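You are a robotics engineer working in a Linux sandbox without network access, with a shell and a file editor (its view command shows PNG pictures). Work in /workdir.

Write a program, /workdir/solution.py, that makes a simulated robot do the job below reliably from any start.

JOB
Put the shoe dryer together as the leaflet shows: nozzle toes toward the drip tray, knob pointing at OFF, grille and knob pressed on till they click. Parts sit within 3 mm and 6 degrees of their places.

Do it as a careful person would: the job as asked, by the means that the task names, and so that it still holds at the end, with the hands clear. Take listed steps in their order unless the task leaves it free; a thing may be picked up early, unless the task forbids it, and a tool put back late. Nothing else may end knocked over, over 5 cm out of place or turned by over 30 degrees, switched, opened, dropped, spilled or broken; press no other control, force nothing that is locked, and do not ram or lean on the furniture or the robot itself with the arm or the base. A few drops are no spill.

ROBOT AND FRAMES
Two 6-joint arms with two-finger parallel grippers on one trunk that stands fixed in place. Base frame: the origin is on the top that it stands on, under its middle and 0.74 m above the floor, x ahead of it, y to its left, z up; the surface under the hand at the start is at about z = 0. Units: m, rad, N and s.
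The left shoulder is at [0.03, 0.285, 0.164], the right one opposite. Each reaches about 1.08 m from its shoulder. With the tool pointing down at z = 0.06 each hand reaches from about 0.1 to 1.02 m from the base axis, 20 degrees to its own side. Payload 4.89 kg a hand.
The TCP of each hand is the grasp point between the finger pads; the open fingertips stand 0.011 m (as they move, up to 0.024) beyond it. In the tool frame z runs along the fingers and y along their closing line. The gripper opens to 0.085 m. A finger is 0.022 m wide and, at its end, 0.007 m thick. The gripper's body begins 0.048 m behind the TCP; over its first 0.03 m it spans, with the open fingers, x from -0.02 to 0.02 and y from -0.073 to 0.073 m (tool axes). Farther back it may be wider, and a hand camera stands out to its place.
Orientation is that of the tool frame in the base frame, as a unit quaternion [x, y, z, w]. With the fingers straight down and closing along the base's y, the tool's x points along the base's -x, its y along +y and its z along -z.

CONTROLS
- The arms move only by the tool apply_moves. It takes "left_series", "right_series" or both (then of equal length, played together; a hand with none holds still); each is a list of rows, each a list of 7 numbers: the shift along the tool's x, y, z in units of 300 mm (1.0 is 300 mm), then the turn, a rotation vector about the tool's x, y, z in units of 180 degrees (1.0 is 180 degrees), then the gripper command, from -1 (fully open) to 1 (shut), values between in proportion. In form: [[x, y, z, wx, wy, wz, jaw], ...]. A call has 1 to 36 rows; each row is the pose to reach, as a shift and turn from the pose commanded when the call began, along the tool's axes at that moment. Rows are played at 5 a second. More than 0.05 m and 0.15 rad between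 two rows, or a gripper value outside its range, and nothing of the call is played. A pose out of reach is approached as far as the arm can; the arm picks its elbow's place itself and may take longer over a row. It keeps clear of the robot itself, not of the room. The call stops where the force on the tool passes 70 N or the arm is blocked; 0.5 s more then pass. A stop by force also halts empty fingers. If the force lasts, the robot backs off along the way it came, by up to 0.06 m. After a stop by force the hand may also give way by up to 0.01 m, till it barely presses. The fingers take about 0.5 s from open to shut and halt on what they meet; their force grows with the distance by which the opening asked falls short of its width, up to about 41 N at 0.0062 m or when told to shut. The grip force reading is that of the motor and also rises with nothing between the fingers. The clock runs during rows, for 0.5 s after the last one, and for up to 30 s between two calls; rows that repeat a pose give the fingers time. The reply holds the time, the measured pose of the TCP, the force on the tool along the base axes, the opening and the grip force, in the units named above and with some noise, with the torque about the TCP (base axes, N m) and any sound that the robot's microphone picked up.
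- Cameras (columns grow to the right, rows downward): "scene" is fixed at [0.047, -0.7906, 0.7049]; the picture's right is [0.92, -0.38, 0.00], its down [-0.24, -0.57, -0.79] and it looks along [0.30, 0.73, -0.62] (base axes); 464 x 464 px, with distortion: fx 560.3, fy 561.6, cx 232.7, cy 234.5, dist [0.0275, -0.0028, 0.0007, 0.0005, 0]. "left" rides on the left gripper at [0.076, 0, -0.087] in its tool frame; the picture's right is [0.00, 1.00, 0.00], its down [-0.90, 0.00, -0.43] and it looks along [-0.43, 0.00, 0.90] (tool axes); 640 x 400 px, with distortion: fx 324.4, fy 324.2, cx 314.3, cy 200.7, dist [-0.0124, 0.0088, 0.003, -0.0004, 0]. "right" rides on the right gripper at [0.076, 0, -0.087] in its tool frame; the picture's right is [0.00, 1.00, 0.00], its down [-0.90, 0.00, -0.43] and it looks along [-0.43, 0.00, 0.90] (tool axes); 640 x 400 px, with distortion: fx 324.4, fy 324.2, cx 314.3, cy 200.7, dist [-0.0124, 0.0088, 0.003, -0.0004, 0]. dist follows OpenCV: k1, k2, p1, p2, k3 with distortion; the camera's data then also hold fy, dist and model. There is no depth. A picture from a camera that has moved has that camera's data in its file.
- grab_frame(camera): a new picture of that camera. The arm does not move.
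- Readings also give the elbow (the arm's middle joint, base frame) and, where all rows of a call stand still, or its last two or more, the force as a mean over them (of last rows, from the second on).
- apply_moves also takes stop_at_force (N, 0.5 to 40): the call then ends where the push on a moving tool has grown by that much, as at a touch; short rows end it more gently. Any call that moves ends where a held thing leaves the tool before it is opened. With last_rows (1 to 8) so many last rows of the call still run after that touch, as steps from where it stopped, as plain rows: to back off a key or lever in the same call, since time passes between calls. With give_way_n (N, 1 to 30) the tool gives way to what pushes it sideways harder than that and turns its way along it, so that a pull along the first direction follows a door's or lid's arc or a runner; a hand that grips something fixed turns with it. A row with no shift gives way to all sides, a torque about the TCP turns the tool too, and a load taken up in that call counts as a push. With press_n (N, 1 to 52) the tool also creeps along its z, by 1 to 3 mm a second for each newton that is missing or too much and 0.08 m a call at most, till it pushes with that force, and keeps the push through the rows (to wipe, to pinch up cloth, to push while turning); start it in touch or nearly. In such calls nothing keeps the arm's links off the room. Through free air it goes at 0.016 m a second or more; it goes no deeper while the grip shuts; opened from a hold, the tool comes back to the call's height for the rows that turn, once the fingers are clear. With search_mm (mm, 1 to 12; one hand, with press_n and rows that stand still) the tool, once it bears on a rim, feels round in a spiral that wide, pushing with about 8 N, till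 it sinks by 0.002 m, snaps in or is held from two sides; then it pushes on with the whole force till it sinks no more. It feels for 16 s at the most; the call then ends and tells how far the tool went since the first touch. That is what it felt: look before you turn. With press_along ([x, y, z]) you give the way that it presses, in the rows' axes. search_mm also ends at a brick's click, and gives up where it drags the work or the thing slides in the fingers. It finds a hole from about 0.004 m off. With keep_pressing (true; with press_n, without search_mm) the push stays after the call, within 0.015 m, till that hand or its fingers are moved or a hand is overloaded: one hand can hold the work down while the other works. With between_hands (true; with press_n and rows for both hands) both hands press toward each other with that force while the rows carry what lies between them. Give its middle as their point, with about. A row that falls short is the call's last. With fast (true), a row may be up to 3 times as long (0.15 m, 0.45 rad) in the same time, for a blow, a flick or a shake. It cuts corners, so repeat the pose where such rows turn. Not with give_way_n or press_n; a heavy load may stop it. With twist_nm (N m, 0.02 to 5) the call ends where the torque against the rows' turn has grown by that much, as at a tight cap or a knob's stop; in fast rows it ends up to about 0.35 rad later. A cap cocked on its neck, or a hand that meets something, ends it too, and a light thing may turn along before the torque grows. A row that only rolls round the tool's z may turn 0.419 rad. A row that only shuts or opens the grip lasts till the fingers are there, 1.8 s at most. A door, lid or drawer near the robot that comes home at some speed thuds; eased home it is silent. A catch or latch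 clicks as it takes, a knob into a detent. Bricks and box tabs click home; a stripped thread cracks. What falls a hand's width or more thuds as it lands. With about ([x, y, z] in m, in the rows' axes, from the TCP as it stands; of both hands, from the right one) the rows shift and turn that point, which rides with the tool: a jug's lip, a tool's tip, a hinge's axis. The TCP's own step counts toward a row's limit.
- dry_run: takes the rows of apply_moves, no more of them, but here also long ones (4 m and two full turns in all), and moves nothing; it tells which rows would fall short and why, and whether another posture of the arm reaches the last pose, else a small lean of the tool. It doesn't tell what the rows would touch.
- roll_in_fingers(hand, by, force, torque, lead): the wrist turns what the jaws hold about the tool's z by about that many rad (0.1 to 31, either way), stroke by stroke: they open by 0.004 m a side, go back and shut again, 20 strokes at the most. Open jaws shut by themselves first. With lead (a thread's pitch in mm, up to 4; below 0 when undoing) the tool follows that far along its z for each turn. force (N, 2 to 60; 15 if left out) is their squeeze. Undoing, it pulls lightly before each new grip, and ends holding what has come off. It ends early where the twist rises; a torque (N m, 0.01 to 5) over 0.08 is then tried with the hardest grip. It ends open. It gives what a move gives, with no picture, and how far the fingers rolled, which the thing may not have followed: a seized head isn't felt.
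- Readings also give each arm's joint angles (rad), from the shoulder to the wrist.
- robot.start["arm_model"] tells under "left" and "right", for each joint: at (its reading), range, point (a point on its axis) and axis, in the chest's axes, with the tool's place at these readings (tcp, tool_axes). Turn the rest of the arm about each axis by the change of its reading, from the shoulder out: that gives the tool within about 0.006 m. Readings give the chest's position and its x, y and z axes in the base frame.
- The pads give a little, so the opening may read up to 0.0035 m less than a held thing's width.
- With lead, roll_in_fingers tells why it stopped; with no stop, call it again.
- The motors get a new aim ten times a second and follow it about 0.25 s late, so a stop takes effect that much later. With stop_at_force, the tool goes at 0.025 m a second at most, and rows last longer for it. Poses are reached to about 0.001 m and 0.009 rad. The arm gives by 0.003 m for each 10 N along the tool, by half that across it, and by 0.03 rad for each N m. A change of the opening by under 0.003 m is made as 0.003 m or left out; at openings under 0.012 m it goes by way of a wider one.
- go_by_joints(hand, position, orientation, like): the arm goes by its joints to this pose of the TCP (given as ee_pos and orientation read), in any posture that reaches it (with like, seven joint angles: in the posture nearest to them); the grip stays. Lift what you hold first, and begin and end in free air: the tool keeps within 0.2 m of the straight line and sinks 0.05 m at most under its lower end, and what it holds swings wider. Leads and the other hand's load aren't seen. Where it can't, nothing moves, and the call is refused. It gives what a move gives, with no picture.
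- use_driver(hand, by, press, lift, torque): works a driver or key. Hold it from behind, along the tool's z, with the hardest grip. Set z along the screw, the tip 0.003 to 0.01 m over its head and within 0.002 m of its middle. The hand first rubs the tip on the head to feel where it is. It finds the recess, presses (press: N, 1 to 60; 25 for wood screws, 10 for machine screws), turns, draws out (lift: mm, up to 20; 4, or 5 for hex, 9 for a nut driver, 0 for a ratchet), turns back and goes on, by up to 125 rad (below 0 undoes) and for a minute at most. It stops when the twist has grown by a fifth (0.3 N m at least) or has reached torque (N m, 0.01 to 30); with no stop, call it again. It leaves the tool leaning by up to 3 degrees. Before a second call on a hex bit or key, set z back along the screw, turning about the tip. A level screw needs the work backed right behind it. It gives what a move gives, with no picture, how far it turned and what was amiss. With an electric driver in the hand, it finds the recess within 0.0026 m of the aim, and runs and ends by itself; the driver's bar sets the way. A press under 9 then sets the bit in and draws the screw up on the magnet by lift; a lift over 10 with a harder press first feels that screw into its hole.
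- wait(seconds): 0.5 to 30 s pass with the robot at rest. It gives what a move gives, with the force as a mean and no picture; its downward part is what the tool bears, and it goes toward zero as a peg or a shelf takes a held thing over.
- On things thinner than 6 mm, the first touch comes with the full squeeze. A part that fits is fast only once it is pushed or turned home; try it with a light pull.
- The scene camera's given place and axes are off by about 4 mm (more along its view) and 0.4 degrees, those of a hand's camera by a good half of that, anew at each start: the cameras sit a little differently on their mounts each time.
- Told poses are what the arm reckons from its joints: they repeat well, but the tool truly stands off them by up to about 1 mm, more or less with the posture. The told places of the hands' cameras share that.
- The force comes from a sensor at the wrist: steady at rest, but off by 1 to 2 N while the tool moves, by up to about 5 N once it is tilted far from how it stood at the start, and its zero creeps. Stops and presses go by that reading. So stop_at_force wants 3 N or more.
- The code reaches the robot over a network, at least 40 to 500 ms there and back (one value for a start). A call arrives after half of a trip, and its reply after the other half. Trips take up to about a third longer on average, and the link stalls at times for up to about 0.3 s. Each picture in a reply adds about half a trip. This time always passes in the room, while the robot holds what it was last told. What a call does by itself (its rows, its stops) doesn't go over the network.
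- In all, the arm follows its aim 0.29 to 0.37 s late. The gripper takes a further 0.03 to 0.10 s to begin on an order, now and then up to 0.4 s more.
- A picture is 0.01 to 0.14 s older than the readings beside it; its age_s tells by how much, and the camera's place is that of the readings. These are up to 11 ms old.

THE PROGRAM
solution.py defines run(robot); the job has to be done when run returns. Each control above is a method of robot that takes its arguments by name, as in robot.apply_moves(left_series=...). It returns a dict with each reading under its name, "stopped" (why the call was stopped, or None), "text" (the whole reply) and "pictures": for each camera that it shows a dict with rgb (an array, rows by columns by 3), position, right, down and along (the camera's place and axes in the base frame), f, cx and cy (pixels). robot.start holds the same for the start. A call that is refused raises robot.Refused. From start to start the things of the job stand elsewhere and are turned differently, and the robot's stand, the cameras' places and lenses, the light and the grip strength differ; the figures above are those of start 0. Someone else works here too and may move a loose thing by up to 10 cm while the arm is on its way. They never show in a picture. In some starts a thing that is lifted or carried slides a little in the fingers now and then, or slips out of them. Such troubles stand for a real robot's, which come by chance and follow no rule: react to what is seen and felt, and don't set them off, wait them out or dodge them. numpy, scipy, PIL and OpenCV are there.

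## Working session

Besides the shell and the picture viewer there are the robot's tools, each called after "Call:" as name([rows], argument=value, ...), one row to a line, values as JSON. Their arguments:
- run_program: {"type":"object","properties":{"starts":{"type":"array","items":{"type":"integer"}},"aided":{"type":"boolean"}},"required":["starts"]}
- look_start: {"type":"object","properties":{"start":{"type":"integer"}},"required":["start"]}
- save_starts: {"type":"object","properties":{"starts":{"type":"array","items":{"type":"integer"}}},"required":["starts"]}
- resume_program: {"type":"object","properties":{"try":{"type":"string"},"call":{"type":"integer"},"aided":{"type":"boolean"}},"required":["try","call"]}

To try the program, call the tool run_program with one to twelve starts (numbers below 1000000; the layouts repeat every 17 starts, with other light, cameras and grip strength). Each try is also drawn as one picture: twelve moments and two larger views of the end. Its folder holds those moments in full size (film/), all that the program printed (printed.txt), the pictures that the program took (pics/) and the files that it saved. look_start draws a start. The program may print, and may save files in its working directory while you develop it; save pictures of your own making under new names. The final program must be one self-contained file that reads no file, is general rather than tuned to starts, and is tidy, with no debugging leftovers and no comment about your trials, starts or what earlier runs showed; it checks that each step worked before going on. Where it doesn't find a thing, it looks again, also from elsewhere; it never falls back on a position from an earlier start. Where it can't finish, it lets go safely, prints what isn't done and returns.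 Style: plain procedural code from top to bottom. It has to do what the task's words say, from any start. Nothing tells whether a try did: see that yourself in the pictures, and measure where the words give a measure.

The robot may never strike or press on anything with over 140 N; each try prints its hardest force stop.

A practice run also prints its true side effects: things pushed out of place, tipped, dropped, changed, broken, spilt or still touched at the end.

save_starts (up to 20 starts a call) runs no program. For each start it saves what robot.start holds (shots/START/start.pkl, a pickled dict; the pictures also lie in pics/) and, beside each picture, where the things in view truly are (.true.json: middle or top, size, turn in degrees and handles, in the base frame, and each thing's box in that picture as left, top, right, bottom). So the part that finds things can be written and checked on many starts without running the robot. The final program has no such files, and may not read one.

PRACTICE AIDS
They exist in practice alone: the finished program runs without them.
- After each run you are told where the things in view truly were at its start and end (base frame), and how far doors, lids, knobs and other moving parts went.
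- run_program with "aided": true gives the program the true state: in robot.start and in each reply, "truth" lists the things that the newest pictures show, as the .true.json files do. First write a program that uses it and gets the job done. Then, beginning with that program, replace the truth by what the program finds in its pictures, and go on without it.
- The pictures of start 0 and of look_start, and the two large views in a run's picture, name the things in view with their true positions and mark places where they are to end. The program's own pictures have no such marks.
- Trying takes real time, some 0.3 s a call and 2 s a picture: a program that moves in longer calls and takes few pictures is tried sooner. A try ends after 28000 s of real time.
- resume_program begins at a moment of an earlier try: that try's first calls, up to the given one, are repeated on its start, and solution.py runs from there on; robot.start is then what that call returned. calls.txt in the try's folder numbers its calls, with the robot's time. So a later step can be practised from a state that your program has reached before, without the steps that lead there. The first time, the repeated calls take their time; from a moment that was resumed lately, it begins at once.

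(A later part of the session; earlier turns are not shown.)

```bash
cd /workdir; export OMP_NUM_THREADS=1 OPENBLAS_NUM_THREADS=1; ls runs; for r in runs/013_*; do echo == $r; grep -h "held \[\|take \|PRINT\|misfit" $r/log.txt | cut -c1-175; done | head -190
```

```text
002_start1
003_start0
004_start5
005_start5
006_start5
007_start0
007_start13
007_start9
008_start1
008_start10
008_start11
008_start12
008_start16
008_start2
008_start3
008_start4
008_start5
008_start6
008_start7
008_start8
009_start5
010_start5
011_start22
012_start5
013_start0
013_start11
013_start12
013_start5
013_start6
013_start8
== runs/013_start0
[ 44   97.1]  take filter [459.4, 239.0, 0.0] yaw 162.3 tilt 0.0 left tilt 0 width 0.014 open 0.038 score 0.0349 goal [342.5, 48.6, 22.0] yaw 92.7 tilt 0.0
[ 48  124.5]      view 19 left fill_seat/take age 0.052
[ 56  142.3]   held [-0.12, -0.17, -0.0] [-0.01, 0.03, -0.03] sup 0.96 seen 0.59 [342.6, 48.2, 120.9] yaw 92.8 tilt 0.2 TRUE [342.0, 48.0, 121.0] yaw 93.0 tilt 0
[ 58  144.9]   held [-0.05, -0.22, -0.0] [-0.01, 0.02, -0.05] sup 0.91 seen 0.59 [341.9, 48.4, 73.2] yaw 92.8 tilt 0.2 TRUE [341.0, 49.0, 73.0] yaw 93.0 tilt 0
[ 67  162.3]   misfit filter None [-70.1, 0.1, 22.0] yaw 179.7 tilt 0.0 sup 0.88 seen 0.76 TRUE [343.0, 49.0, 22.0] yaw 92.0 tilt 0
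[ 67  162.3]  take wheel [53.2, -206.0, -0.0] yaw -3.3 tilt 0.0 left tilt 0 width 0.016 open 0.040 score 0.0363 goal [345.6, -21.5, 22.0] yaw 32.7 tilt 0.0
[ 71  173.0]      view 23 left fill_seat/take age 0.027
[ 79  190.5]   held [-0.22, -0.04, -0.02] [-0.0, 0.01, 0.0] sup 0.88 seen 0.51 [346.4, -22.7, 119.2] yaw 32.6 tilt 0.3 TRUE [346.0, -23.0, 119.0] yaw 113.0 tilt 0
[ 81  193.2]   held [-0.04, -0.07, -0.01] [-0.0, 0.0, -0.0] sup 0.93 seen 0.50 [345.6, -21.3, 73.0] yaw 32.6 tilt 0.3 TRUE [346.0, -21.0, 73.0] yaw 113.0 tilt 0
[ 88  208.9]   misfit wheel None [0.4, 0.3, 21.9] yaw 120.0 tilt 0.2 sup 0.00 seen 0.00 TRUE [346.0, -22.0, 22.0] yaw 113.0 tilt 0
[ 88  208.9]  take knob [440.9, -431.7, -0.0] yaw -141.3 tilt 0.0 right tilt 0 width 0.031 open 0.055 score 0.0339 goal [338.7, -91.7, 60.0] yaw -87.3 tilt 0.0
[ 92  220.8]      view 27 right fill_seat/take age 0.027
[100  238.9]   held [0.05, 0.04, -0.0] [0.0, 0.0, 0.46] sup 0.80 seen 0.62 [338.3, -91.9, 120.8] yaw -87.6 tilt 0.2 TRUE [339.0, -92.0, 121.0] yaw -90.0 tilt 0
[102  241.4]   held [0.17, 0.03, -0.61] [0.0, -0.24, 0.81] sup 0.54 seen 0.64 [339.2, -92.2, 84.5] yaw -88.5 tilt 0.6 TRUE [339.0, -92.0, 84.0] yaw -90.0 tilt 0
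[110  258.0]   misfit knob None [70.4, -10.6, 60.0] yaw -0.1 tilt 0.0 sup 0.97 seen 1.00 TRUE [339.0, -92.0, 60.0] yaw -89.0 tilt 0
[110  258.0]  take grille [205.0, -333.9, 0.0] yaw 15.9 tilt 0.0 left tilt 0 width 0.018 open 0.042 score 0.0354 goal [345.6, -21.2, 54.0] yaw 32.7 tilt 0.0
[114  270.3]      view 31 left fill_seat/take age 0.04
[118  280.9]  ! take the grille is not in the fingers
[118  280.9] PRINT the grille is not in the fingers
[130  316.4]  take grille [226.9, -260.4, -0.0] yaw 1.1 tilt 0.0 left tilt 0 width 0.018 open 0.042 score 0.0360 goal [345.6, -21.2, 54.0] yaw 32.7 tilt 0.0
[134  324.1]      view 35 left fill_seat/take age 0.034
[142  341.7]   held [-0.06, -0.04, 0.0] [0.0, 0.0, 0.0] sup 0.25 seen 0.58 [345.9, -22.1, 120.2] yaw 32.8 tilt 0.3 TRUE [346.0, -22.0, 120.0] yaw -139.0 tilt 0
[144  344.5]   held [-0.04, 0.02, 0.0] [0.0, 0.01, -0.0] sup 0.84 seen 0.59 [345.5, -21.1, 74.1] yaw 32.6 tilt 0.3 TRUE [346.0, -21.0, 74.0] yaw -139.0 tilt 0
[152  360.1]   misfit grille None [-0.2, -0.0, 54.0] yaw 119.7 tilt 0.0 sup 0.98 seen 1.00 TRUE [346.0, -21.0, 54.0] yaw -139.0 tilt 0
[152  360.1]  take tray [409.0, 371.5, 0.0] yaw 1.0 tilt 0.0 right tilt 0 width 0.003 open 0.027 score 0.0319 goal [255.6, -25.4, 14.0] yaw 92.7 tilt 0.0
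[156  373.0]      view 39 right fill_seat/take age 0.039
[164  391.9]   held [-0.14, 0.27, -2.99] [0.02, -0.68, 0.16] sup 0.23 seen 0.33 [256.1, -24.6, 121.5] yaw 92.6 tilt 0.8 TRUE [256.0, -24.0, 118.0] yaw 93.0 tilt 0
[166  395.1]   held [-0.0, 0.04, -0.0] [0.0, 0.01, 0.0] sup 0.96 seen 0.34 [256.0, -26.0, 38.3] yaw 92.8 tilt 0.5 TRUE [256.0, -26.0, 34.0] yaw 93.0 tilt 1
[179  434.1]   misfit tray None [0.4, -89.3, 14.0] yaw 180.0 tilt 0.0 sup 0.87 seen 0.73 TRUE [256.0, -26.0, 14.0] yaw 93.0 tilt 0
[179  434.1]  take tube [469.7, -117.5, 0.0] yaw 14.9 tilt 0.0 right tilt 0 width 0.036 open 0.060 score 0.0353 goal [351.5, -141.3, 60.0] yaw -87.3 tilt 0.0
[182  439.1]      view 43 right fill_seat/take age 0.026
[190  458.4]   held [-0.03, 0.03, 0.0] [-0.01, -0.0, 0.0] sup 0.21 seen 0.55 [351.9, -141.8, 119.5] yaw -86.6 tilt 0.2 TRUE [352.0, -142.0, 120.0] yaw -87.0 tilt 0
[192  460.9]   held [-0.02, 0.02, 0.0] [-0.0, -0.01, 0.01] sup 0.19 seen 0.55 [351.5, -141.1, 93.0] yaw -87.7 tilt 0.1 TRUE [351.0, -141.0, 93.0] yaw -87.0 tilt 0
[199  475.1]   misfit tube None [119.6, 0.2, 60.0] yaw 0.2 tilt 0.0 sup 0.71 seen 1.00 TRUE [352.0, -142.0, 60.0] yaw -87.0 tilt 0
[199  475.1]  take tube [163.5, 83.7, 0.0] yaw 33.2 tilt 0.0 right tilt 0 width 0.036 open 0.060 score 0.0346 goal [339.8, 97.9, 60.0] yaw -87.2 tilt 0.0
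[202  482.1]      view 47 right fill_seat/take age 0.039
[210  501.9]   held [0.01, 0.21, 0.0] [0.01, -0.01, 0.02] sup 0.24 seen 0.46 [339.6, 98.5, 119.9] yaw -87.0 tilt 0.1 TRUE [339.0, 99.0, 120.0] yaw 93.0 tilt 0
[212  504.5]   held [-0.02, 0.06, -0.0] [0.0, 0.0, 0.01] sup 0.20 seen 0.45 [338.1, 98.1, 93.1] yaw -87.0 tilt 0.1 TRUE [338.0, 98.0, 93.0] yaw 93.0 tilt 0
[219  518.9]   misfit tube None [-119.9, 0.0, 60.0] yaw 0.2 tilt 0.0 sup 0.75 seen 1.00 TRUE [339.0, 98.0, 60.0] yaw 93.0 tilt 0
[219  518.9]  take tube [353.1, 223.7, 0.0] yaw 9.7 tilt 0.0 left tilt 0 width 0.036 open 0.060 score 0.0339 goal [352.5, -141.0, 135.0] yaw 93.3 tilt 0.0
[223  529.9]      view 51 left fill_seat/take age 0.05
[231  548.4]   held [-0.0, -0.17, -1.18] [-0.01, -0.41, -0.02] sup 0.28 seen 0.56 [352.2, -141.4, 196.1] yaw 93.0 tilt 0.4 TRUE [353.0, -141.0, 195.0] yaw -87.0 tilt 0
[233  551.0]   held [-0.02, -0.05, -0.0] [0.0, -0.01, -0.01] sup 0.28 seen 0.56 [352.1, -141.1, 168.5] yaw 93.6 tilt 0.1 TRUE [353.0, -141.0, 167.0] yaw -86.0 tilt 0
[240  565.0] PRINT a tube has come off
[297  674.3]  take tube [69.4, 117.2, 0.0] yaw 56.2 tilt 0.0 right tilt 15 width 0.036 open 0.060 score 0.0284 goal [120.0, 109.0, 0.0] yaw 150.0 tilt 0.0
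[301  690.1]      view 81 right fill_seat/take age 0.036
[309  708.4]   held [0.23, 0.28, 0.01] [0.01, -0.07, 0.03] sup 0.91 seen 0.33 [119.4, 109.0, 119.9] yaw 149.9 tilt 0.3 TRUE [119.0, 109.0, 120.0] yaw -30.0 tilt 1
[314  722.7]  take tube [120.2, 109.0, 0.0] yaw 150.0 tilt 0.0 right tilt 0 width 0.036 open 0.060 score 0.0359 goal [351.9, -141.7, 60.0] yaw 93.3 tilt 0.0
[317  726.1]      view 83 right fill_seat/take age 0.044
[323  741.1] PRINT no way to the seat of the tube
[374  842.2]   held [-0.07, 0.0, -0.01] [-0.01, 0.07, 0.01] sup 0.83 seen 0.45 [390.2, -460.0, 119.5] yaw 59.7 tilt 0.3 TRUE [390.0, -460.0, 120.0] yaw -120.0 tilt 0
[379  856.4]  take tube [389.9, -461.1, 0.0] yaw 60.0 tilt 0.0 right tilt 0 width 0.036 open 0.060 score 0.0357 goal [351.9, -141.7, 60.0] yaw 93.3 tilt 0.0
[382  859.6]      view 107 right fill_seat/take age 0.025
[388  874.8] PRINT no way to the seat of the tube
[439  971.5]   held [-0.21, 0.21, -0.01] [0.02, 0.05, 0.01] sup 0.80 seen 0.45 [390.5, -461.7, 120.0] yaw 59.9 tilt 0.1 TRUE [391.0, -462.0, 120.0] yaw -120.0 tilt 0
[444  985.7]  take tube [390.3, -461.5, 0.0] yaw 60.0 tilt 0.0 right tilt 0 width 0.036 open 0.060 score 0.0357 goal [351.9, -141.7, 60.0] yaw 93.3 tilt 0.0
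[447  988.8]      view 131 right fill_seat/take age 0.035
[453 1003.4] PRINT no way to the seat of the tube
[504 1100.7]   held [-0.12, 0.1, -0.0] [-0.0, 0.02, 0.02] sup 0.84 seen 0.44 [390.8, -461.1, 120.3] yaw 59.9 tilt 0.3 TRUE [390.0, -461.0, 120.0] yaw -120.0 tilt 0
[509 1114.8]  take tube [390.6, -461.1, 0.0] yaw 60.0 tilt 0.0 right tilt 0 width 0.036 open 0.060 score 0.0357 goal [351.9, -141.7, 60.0] yaw 93.3 tilt 0.0
[512 1118.0]      view 155 right fill_seat/take age 0.022
[518 1132.5] PRINT no way to the seat of the tube
[520 1134.0]   held [-0.02, 0.09, 0.01] [-0.01, -0.03, 0.02] sup 0.84 seen 0.44 [390.3, -461.1, 120.4] yaw 60.1 tilt 0.0 TRUE [390.0, -461.0, 120.0] yaw -120.0 tilt 0
[527 1152.6] PRINT Not done: tube, tube, nozzle, nozzle
== runs/013_start11
[ 70  133.9] PRINT no filter is within reach
[122  213.9] PRINT no filter is within reach
[174  293.2] PRINT no filter is within reach
[226  372.5] PRINT no filter is within reach
[228  380.3] PRINT Not done: filter, wheel, knob, grille, tray, tube, tube, tube, tube, nozzle, nozzle
== runs/013_start12
[ 44   83.7]  take filter [151.3, 268.0, 7.0] yaw -98.1 tilt 90.0 right tilt 15 width 0.0535 open 0.077 score 0.0087 goal [423.2, 441.0, 7.0] yaw 180.0 tilt 90.0
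[ 48  103.9]      view 19 right fill_seat/take age 0.024
[ 55  124.8] PRINT the right arm was stopped on its way: stopped in row 35 (right hand): the held thing left the tool; the commanded pose is now the measured one
[ 55  124.8] PRINT the filter is not in the fingers
[ 65  149.8]  take filter [413.6, 444.1, 7.0] yaw 16.1 tilt 90.0 left tilt 15 width 0.0695 open 0.085 score 0.0166 goal [533.2, 487.6, 7.0] yaw -30.0 tilt 90.0
[ 68  157.8]      view 23 left fill_seat/take age 0.021
[ 76  173.0]   held [0.13, -0.01, 0.07] [-0.0, -0.03, 0.03] sup 0.94 seen 0.81 [533.3, 488.2, 126.8] yaw -170.0 tilt 89.8 TRUE [510.0, 502.0, 119.0] yaw -147.0 tilt 90
[ 81  185.3]  take filter [533.2, 488.2, 7.0] yaw -30.0 tilt 90.0 left tilt 45 width 0.0695 open 0.085 score 0.0191 goal [510.0, 501.0, 0.0] yaw -150.0 tilt 0.0
[ 84  193.1]      view 25 left fill_seat/take age 0.044
[ 92  212.0]   held [0.94, 0.15, 0.13] [0.0, -0.01, -0.02] sup 1.00 seen 0.79 [509.6, 501.0, 119.4] yaw -150.2 tilt 0.2 TRUE [510.0, 501.0, 119.0] yaw -150.0 tilt 180
[ 97  224.4]  take filter [509.6, 501.0, 0.0] yaw -150.0 tilt 0.0 left tilt 0 width 0.014 open 0.038 score 0.0344 goal [300.2, 155.4, 22.0] yaw -88.7 tilt 0.0
[100  229.8]      view 27 left fill_seat/take age 0.022
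[108  245.8]   held [-0.1, -0.1, 0.0] [-0.0, 0.02, -0.02] sup 0.92 seen 0.59 [300.0, 155.1, 119.2] yaw -88.7 tilt 0.1 TRUE [300.0, 155.0, 119.0] yaw -89.0 tilt 180
[110  247.7]   held [-0.03, -0.19, -0.0] [-0.0, 0.01, -0.04] sup 0.90 seen 0.59 [299.9, 155.7, 72.8] yaw -88.8 tilt 0.1 TRUE [299.0, 156.0, 73.0] yaw -89.0 tilt 180
[120  265.0]   misfit filter None [-69.9, -0.1, 22.0] yaw -0.1 tilt 0.0 sup 0.91 seen 0.75 TRUE [300.0, 155.0, 22.0] yaw -89.0 tilt 180
[120  265.0]  take wheel [81.9, -90.9, 0.0] yaw 3.5 tilt 0.0 right tilt 0 width 0.016 open 0.040 score 0.0315 goal [301.1, 85.5, 22.0] yaw -88.7 tilt 0.0
[124  275.2]      view 31 right fill_seat/take age 0.031
[132  291.0]   held [-0.11, 0.1, -0.01] [0.0, 0.01, -0.0] sup 0.80 seen 0.51 [300.8, 86.3, 120.3] yaw -88.6 tilt 0.3 TRUE [300.0, 86.0, 120.0] yaw 106.0 tilt 0
[134  292.9]   held [0.28, 0.01, 0.02] [0.0, -0.01, -0.0] sup 0.88 seen 0.51 [301.3, 85.7, 73.2] yaw -88.6 tilt 0.3 TRUE [301.0, 85.0, 73.0] yaw 106.0 tilt 0
[141  306.7]   misfit wheel None [-0.3, 0.3, 22.3] yaw 0.2 tilt 0.4 sup 0.00 seen 0.00 TRUE [302.0, 86.0, 22.0] yaw 106.0 tilt 0
[141  306.7]  take knob [414.3, -309.4, 0.0] yaw -64.5 tilt 0.0 left tilt 0 width 0.031 open 0.055 score 0.0318 goal [293.0, 15.3, 60.0] yaw -88.7 tilt 0.0
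[145  318.1]      view 35 left fill_seat/take age 0.038
[153  333.5]   held [0.07, -0.07, -0.98] [-0.0, 0.17, -0.07] sup 0.43 seen 0.64 [292.5, 15.2, 120.5] yaw -88.8 tilt 0.4 TRUE [293.0, 14.0, 120.0] yaw -86.0 tilt 1
[155  335.5]   held [0.07, -0.05, 0.0] [-0.0, 0.0, 0.14] sup 0.30 seen 0.62 [292.9, 15.3, 83.5] yaw -88.9 tilt 0.0 TRUE [293.0, 15.0, 83.0] yaw -86.0 tilt 0
[165  351.4]   misfit knob None [69.5, -10.3, 60.0] yaw -0.7 tilt 0.0 sup 0.95 seen 1.00 TRUE [293.0, 15.0, 60.0] yaw -86.0 tilt 0
[165  351.4]  take grille [150.4, -281.3, -0.0] yaw -4.1 tilt 0.0 left tilt 0 width 0.018 open 0.042 score 0.0352 goal [301.6, 85.3, 54.0] yaw 31.3 tilt 0.0
[169  360.1]      view 39 left fill_seat/take age 0.042
[177  375.9]   held [-0.19, 0.1, -0.01] [0.0, 0.01, 0.0] sup 0.27 seen 0.60 [303.2, 84.4, 118.3] yaw 31.2 tilt 0.1 TRUE [303.0, 84.0, 119.0] yaw 174.0 tilt 0
[179  377.9]   held [-0.08, 0.01, -0.01] [0.0, 0.01, 0.0] sup 0.26 seen 0.60 [301.1, 85.1, 74.2] yaw 31.1 tilt 0.2 TRUE [301.0, 85.0, 74.0] yaw 174.0 tilt 0
[187  391.3]   misfit grille None [-0.1, -0.1, 54.0] yaw 119.9 tilt 0.0 sup 0.97 seen 1.00 TRUE [302.0, 85.0, 54.0] yaw 174.0 tilt 0
[187  391.3]  take tray [215.5, 400.8, 0.0] yaw 84.5 tilt 0.0 right tilt 0 width 0.003 open 0.027 score 0.0339 goal [211.6, 83.3, 14.0] yaw 91.3 tilt 0.0
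[192  407.8]      view 43 right fill_seat/take age 0.028
[200  423.2]   held [0.07, -0.04, -0.01] [-0.0, 0.02, -0.04] sup 0.93 seen 0.32 [210.9, 83.4, 119.8] yaw 91.1 tilt 0.3 TRUE [210.0, 84.0, 119.0] yaw -89.0 tilt 1
[202  425.7]   held [-0.06, 0.06, -0.51] [-0.0, 0.5, 0.04] sup 0.51 seen 0.32 [212.5, 82.9, 39.1] yaw 91.1 tilt 0.7 TRUE [212.0, 83.0, 38.0] yaw -89.0 tilt 0
[211  439.1]   misfit tray None [-0.4, -89.4, 14.0] yaw 179.9 tilt 0.0 sup 0.88 seen 0.41 TRUE [212.0, 84.0, 14.0] yaw -89.0 tilt 0
[211  439.1]  take tube [412.9, 94.9, 0.0] yaw 105.4 tilt 0.0 right tilt 0 width 0.036 open 0.060 score 0.0356 goal [304.5, -34.7, 60.0] yaw 91.3 tilt 0.0
[214  444.4]      view 47 right fill_seat/take age 0.03
[222  458.8]   held [-0.21, 0.13, -0.8] [0.03, -0.46, 0.01] sup 0.30 seen 0.57 [304.6, -34.8, 119.8] yaw 91.3 tilt 0.5 TRUE [305.0, -35.0, 119.0] yaw -89.0 tilt 0
[224  460.6]   held [-0.04, 0.05, 0.01] [0.0, -0.02, -0.0] sup 0.30 seen 0.56 [304.4, -34.0, 94.0] yaw 91.3 tilt 0.4 TRUE [305.0, -34.0, 93.0] yaw -89.0 tilt 1
[231  472.5]   misfit tube None [119.6, 0.2, 60.0] yaw -180.0 tilt 0.0 sup 0.75 seen 1.00 TRUE [304.0, -35.0, 60.0] yaw -89.0 tilt 0
[231  472.5]  take tube [404.8, 335.1, 0.0] yaw 29.0 tilt 0.0 left tilt 0 width 0.036 open 0.060 score 0.0348 goal [299.1, 205.3, 60.0] yaw 91.3 tilt 0.0
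[235  482.2]      view 51 left fill_seat/take age 0.031
[243  497.8]   held [-0.19, -0.08, -0.02] [-0.02, 0.09, -0.0] sup 0.28 seen 0.48 [299.4, 205.0, 119.9] yaw 91.4 tilt 0.4 TRUE [300.0, 205.0, 120.0] yaw 92.0 tilt 0
[245  499.7]   held [-0.04, -0.1, -0.0] [-0.01, 0.01, -0.01] sup 0.25 seen 0.49 [299.2, 205.3, 92.8] yaw 91.4 tilt 0.2 TRUE [299.0, 206.0, 93.0] yaw 92.0 tilt 0
[252  511.7]   misfit tube None [-120.1, -0.2, 60.0] yaw -179.7 tilt 0.0 sup 0.77 seen 1.00 TRUE [299.0, 206.0, 60.0] yaw 92.0 tilt 0
[252  511.7]  take tube [330.7, 515.7, 0.0] yaw -11.5 tilt 0.0 left tilt 0 width 0.036 open 0.060 score 0.0345 goal [304.2, -34.2, 135.0] yaw -88.7 tilt 0.0
[255  516.4]      view 55 left fill_seat/take age 0.033
[263  532.7]   held [0.05, -0.13, -0.0] [-0.0, -0.0, -0.02] sup 0.38 seen 0.49 [302.7, -34.6, 191.8] yaw -88.6 tilt 0.3 TRUE [303.0, -35.0, 192.0] yaw 92.0 tilt 0
[265  534.3]   held [0.04, -0.05, -0.01] [-0.0, 0.01, -0.0] sup 0.37 seen 0.49 [304.4, -34.4, 168.3] yaw -89.0 tilt 0.4 TRUE [304.0, -34.0, 168.0] yaw 91.0 tilt 0
[272  546.3] PRINT a tube has come off
[331  638.2]  take tube [55.5, 182.3, 0.0] yaw 87.6 tilt 0.0 right tilt 0 width 0.036 open 0.060 score 0.0331 goal [303.9, -34.6, 60.0] yaw 91.3 tilt 0.0
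[335  653.6]      view 86 right fill_seat/take age 0.018
[341  665.7] PRINT no way to the seat of the tube
[396  754.9]   held [0.31, 0.03, 3.19] [-0.01, -0.02, 0.0] sup 0.30 seen 0.60 [389.5, -399.2, 116.5] yaw 59.9 tilt 0.2 TRUE [389.0, -399.0, 116.0] yaw 60.0 tilt 0
[401  767.4]  take tube [389.6, -399.0, 0.0] yaw 60.0 tilt 0.0 right tilt 0 width 0.036 open 0.060 score 0.0354 goal [303.9, -34.6, 60.0] yaw 91.3 tilt 0.0
[404  770.0]      view 112 right fill_seat/take age 0.046
[410  782.4] PRINT no way to the seat of the tube
[465  865.9]   held [0.69, -0.01, 3.5] [-0.07, 0.34, 0.02] sup 0.31 seen 0.60 [390.0, -398.6, 116.9] yaw 60.0 tilt 0.4 TRUE [390.0, -399.0, 116.0] yaw 60.0 tilt 1
[470  878.2]  take tube [389.8, -400.0, 0.0] yaw 60.0 tilt 0.0 right tilt 0 width 0.036 open 0.060 score 0.0354 goal [303.9, -34.6, 60.0] yaw 91.3 tilt 0.0
[473  880.8]      view 138 right fill_seat/take age 0.04
[479  893.4] PRINT no way to the seat of the tube
[534  977.3]   held [-4.19, 0.04, -0.28] [0.01, -0.22, 0.01] sup 0.62 seen 0.58 [394.2, -400.8, 120.2] yaw 59.9 tilt 0.4 TRUE [394.0, -401.0, 115.0] yaw 60.0 tilt 3
[539  989.1]  take tube [390.4, -398.5, 0.0] yaw 60.0 tilt 0.0 right tilt 0 width 0.036 open 0.060 score 0.0354 goal [303.9, -34.6, 60.0] yaw 91.3 tilt 0.0
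[542  991.7]      view 164 right fill_seat/take age 0.037
[548 1003.9] PRINT no way to the seat of the tube
[550 1005.1]   held [-0.29, -0.15, 5.35] [0.03, -0.87, -0.02] sup 0.27 seen 0.59 [390.7, -399.7, 114.9] yaw 60.1 tilt 0.9 TRUE [390.0, -399.0, 114.0] yaw 60.0 tilt 1
[557 1021.5] PRINT Not done: tube, tube, nozzle, nozzle
== runs/013_start5
[ 44   90.8]  take filter [455.3, 399.3, -0.0] yaw 106.7 tilt 0.0 left tilt 0 width 0.014 open 0.038 score 0.0359 goal [332.9, 123.3, 22.0] yaw 90.0 tilt 0.0
[ 48  109.5]      view 19 left fill_seat/take age 0.04
[ 56  125.8]   held [-0.11, 0.0, -0.0] [-0.0, 0.02, 0.0] sup 0.95 seen 0.59 [332.5, 123.5, 120.7] yaw 90.1 tilt 0.2 TRUE [333.0, 123.0, 121.0] yaw 90.0 tilt 0
[ 58  128.1]   held [-0.02, -0.12, -0.0] [-0.0, 0.0, -0.03] sup 0.73 seen 0.60 [333.2, 122.3, 72.9] yaw 89.7 tilt 0.2 TRUE [333.0, 122.0, 73.0] yaw 89.0 tilt 0
[ 65  142.9]   misfit filter None [-70.1, 0.3, 22.0] yaw 179.7 tilt 0.0 sup 0.92 seen 0.75 TRUE [333.0, 123.0, 22.0] yaw 90.0 tilt 0
[ 65  142.9]  take wheel [354.4, -205.2, 0.0] yaw 0.6 tilt 0.0 right tilt 0 width 0.016 open 0.040 score 0.0366 goal [332.9, 53.0, 22.0] yaw 30.0 tilt 0.0
[ 69  151.4]      view 23 right fill_seat/take age 0.046
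[ 77  167.9]   held [-0.12, 0.05, -0.01] [-0.0, -0.0, -0.0] sup 0.92 seen 0.52 [333.2, 53.3, 120.1] yaw 30.1 tilt 0.2 TRUE [333.0, 53.0, 120.0] yaw 21.0 tilt 0
[ 79  170.2]   held [-0.0, 0.02, -0.01] [-0.0, -0.0, -0.0] sup 0.96 seen 0.52 [332.0, 52.6, 73.5] yaw 30.1 tilt 0.4 TRUE [332.0, 53.0, 73.0] yaw 21.0 tilt 0
[ 86  185.0]   misfit wheel None [0.1, 0.2, 21.9] yaw 120.1 tilt 0.3 sup 0.00 seen 0.00 TRUE [333.0, 53.0, 22.0] yaw 21.0 tilt 0
[ 86  185.0]  take knob [360.9, -328.3, 0.0] yaw -58.0 tilt 0.0 right tilt 0 width 0.031 open 0.055 score 0.0325 goal [322.8, -17.2, 60.0] yaw -90.0 tilt 0.0
[ 89  190.4]      view 27 right fill_seat/take age 0.031
[ 97  207.5]   held [-0.02, 0.07, -0.01] [0.0, 0.0, -0.16] sup 0.82 seen 0.62 [321.8, -17.3, 119.9] yaw -89.8 tilt 0.3 TRUE [322.0, -17.0, 120.0] yaw -91.0 tilt 0
[ 99  209.6]   held [0.01, 0.07, -0.0] [0.0, 0.0, 0.01] sup 0.53 seen 0.63 [322.6, -17.6, 84.2] yaw -89.7 tilt 0.3 TRUE [323.0, -17.0, 84.0] yaw -91.0 tilt 1
[107  224.9]   misfit knob None [70.5, -10.7, 60.0] yaw -0.4 tilt 0.0 sup 0.97 seen 1.00 TRUE [323.0, -17.0, 60.0] yaw -92.0 tilt 0
[107  224.9]  take grille [199.2, -207.5, 0.0] yaw -3.8 tilt 0.0 left tilt 0 width 0.018 open 0.042 score 0.0361 goal [332.5, 52.8, 54.0] yaw 30.0 tilt 0.0
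[111  235.9]      view 31 left fill_seat/take age 0.046
[119  252.1]   held [0.28, -0.03, 0.02] [0.0, -0.02, -0.0] sup 0.17 seen 0.58 [333.3, 52.5, 119.4] yaw 29.6 tilt 0.1 TRUE [333.0, 52.0, 119.0] yaw -16.0 tilt 0
[121  254.5]   held [0.13, 0.0, 0.01] [0.0, -0.02, -0.0] sup 0.82 seen 0.60 [332.2, 52.6, 73.6] yaw 30.0 tilt 0.3 TRUE [332.0, 53.0, 74.0] yaw -15.0 tilt 0
[129  269.5]   misfit grille None [-0.2, 0.0, 54.0] yaw 120.1 tilt 0.0 sup 0.98 seen 1.00 TRUE [333.0, 53.0, 54.0] yaw -15.0 tilt 0
[129  269.5]  take tray [240.2, 386.0, -0.0] yaw 104.5 tilt 0.0 right tilt 0 width 0.003 open 0.027 score 0.0336 goal [242.7, 52.6, 14.0] yaw 90.1 tilt 0.0
[133  282.9]      view 35 right fill_seat/take age 0.033
[141  299.1]   held [4.94, 0.18, 9.57] [0.02, 6.89, 0.11] sup 0.23 seen 0.29 [242.6, 47.9, 109.4] yaw 89.8 tilt 6.7 TRUE [242.0, 50.0, 109.0] yaw -90.0 tilt 3
[143  302.1]   held [-0.42, 0.0, 0.14] [0.0, 0.51, 0.01] sup 0.32 seen 0.35 [242.9, 53.5, 38.0] yaw 90.1 tilt 0.7 TRUE [243.0, 53.0, 36.0] yaw -90.0 tilt 4
[150  313.9]   misfit tray the tray does not sit right [0.1, -90.6, 21.0] yaw 179.9 tilt 1.3 sup 0.93 seen 0.71 TRUE [244.0, 54.0, 14.0] yaw -90.0 tilt 0
[150  313.9] PRINT the tray does not sit right
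[150  313.9]  take tray [242.3, 52.9, 21.0] yaw 90.0 tilt 1.3 right tilt 0 width 0.003 open 0.027 score 0.0345 goal [242.9, 53.0, 14.0] yaw 90.0 tilt 0.0
[153  317.4]      view 39 right fill_seat/take age 0.047
[157  327.3]  ! take the tray is not in the fingers
[157  327.3] PRINT the tray is not in the fingers
[219  440.7] PRINT no tray is within reach
[273  532.6] PRINT no tray is within reach
[275  540.1] PRINT Not done: tray, tube, tube, tube, tube, nozzle, nozzle
== runs/013_start6
[ 44   81.3]  take filter [319.9, 311.3, 0.0] yaw 62.6 tilt 0.0 left tilt 0 width 0.014 open 0.038 score 0.0348 goal [262.1, -20.9, 22.0] yaw -4.2 tilt 0.0
[ 48  104.8]      view 19 left fill_seat/take age 0.027
[ 56  121.5]   held [-0.03, -0.13, -0.0] [-0.01, -0.0, -0.02] sup 0.81 seen 0.59 [262.8, -20.9, 121.2] yaw -3.9 tilt 0.4 TRUE [262.0, -21.0, 121.0] yaw -4.0 tilt 0
[ 58  123.6]   held [-3.88, -0.32, 0.25] [-0.03, -0.85, -0.06] sup 0.76 seen 0.59 [260.5, -24.0, 72.9] yaw -4.4 tilt 0.7 TRUE [261.0, -20.0, 73.0] yaw -4.0 tilt 0
[ 70  143.2]   misfit filter None [-70.1, -0.2, 22.0] yaw 0.2 tilt 0.0 sup 0.91 seen 0.76 TRUE [262.0, -21.0, 22.0] yaw -4.0 tilt 0
[ 70  143.2]  take wheel [37.3, -280.3, -0.0] yaw -3.2 tilt 0.0 right tilt 30 width 0.016 open 0.040 score 0.0261 goal [450.0, -401.0, 0.0] yaw -120.0 tilt 0.0
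[ 74  154.3]      view 23 right fill_seat/take age 0.028
[ 82  170.8]   held [0.23, -0.17, 0.02] [0.0, -0.02, 0.0] sup 0.95 seen 0.59 [449.8, -401.0, 120.6] yaw -119.9 tilt 0.2 TRUE [450.0, -401.0, 120.0] yaw 143.0 tilt 0
[ 87  182.8]  take wheel [450.5, -401.3, 0.0] yaw -120.0 tilt 0.0 right tilt 0 width 0.016 open 0.040 score 0.0364 goal [331.6, -25.4, 22.0] yaw -64.2 tilt 0.0
[ 90  186.1]      view 25 right fill_seat/take age 0.022
[ 98  201.6]   held [-0.02, -0.05, 0.0] [-0.0, -0.01, 0.0] sup 0.92 seen 0.51 [334.0, -24.9, 119.6] yaw -64.5 tilt 0.6 TRUE [334.0, -25.0, 119.0] yaw -160.0 tilt 1
[100  203.5]   held [0.49, 0.03, 3.02] [-0.0, -0.26, -0.0] sup 0.28 seen 0.49 [330.8, -26.4, 70.4] yaw -64.5 tilt 0.0 TRUE [331.0, -26.0, 69.0] yaw -164.0 tilt 0
[107  216.8]   misfit wheel None [0.1, 0.0, 23.3] yaw -60.2 tilt 0.1 sup 0.00 seen 0.00 TRUE [332.0, -26.0, 22.0] yaw -164.0 tilt 0
[107  216.8]  take knob [345.3, -465.2, -0.0] yaw 108.7 tilt 0.0 right tilt 0 width 0.031 open 0.055 score 0.0305 goal [400.8, -41.1, 60.0] yaw -4.2 tilt 0.0
[110  223.9]      view 29 right fill_seat/take age 0.047
[118  243.6]   held [0.05, -0.02, -0.0] [-0.0, 0.0, 0.98] sup 0.88 seen 0.63 [400.7, -41.6, 119.6] yaw -5.2 tilt 0.2 TRUE [400.0, -41.0, 119.0] yaw -7.0 tilt 1
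```

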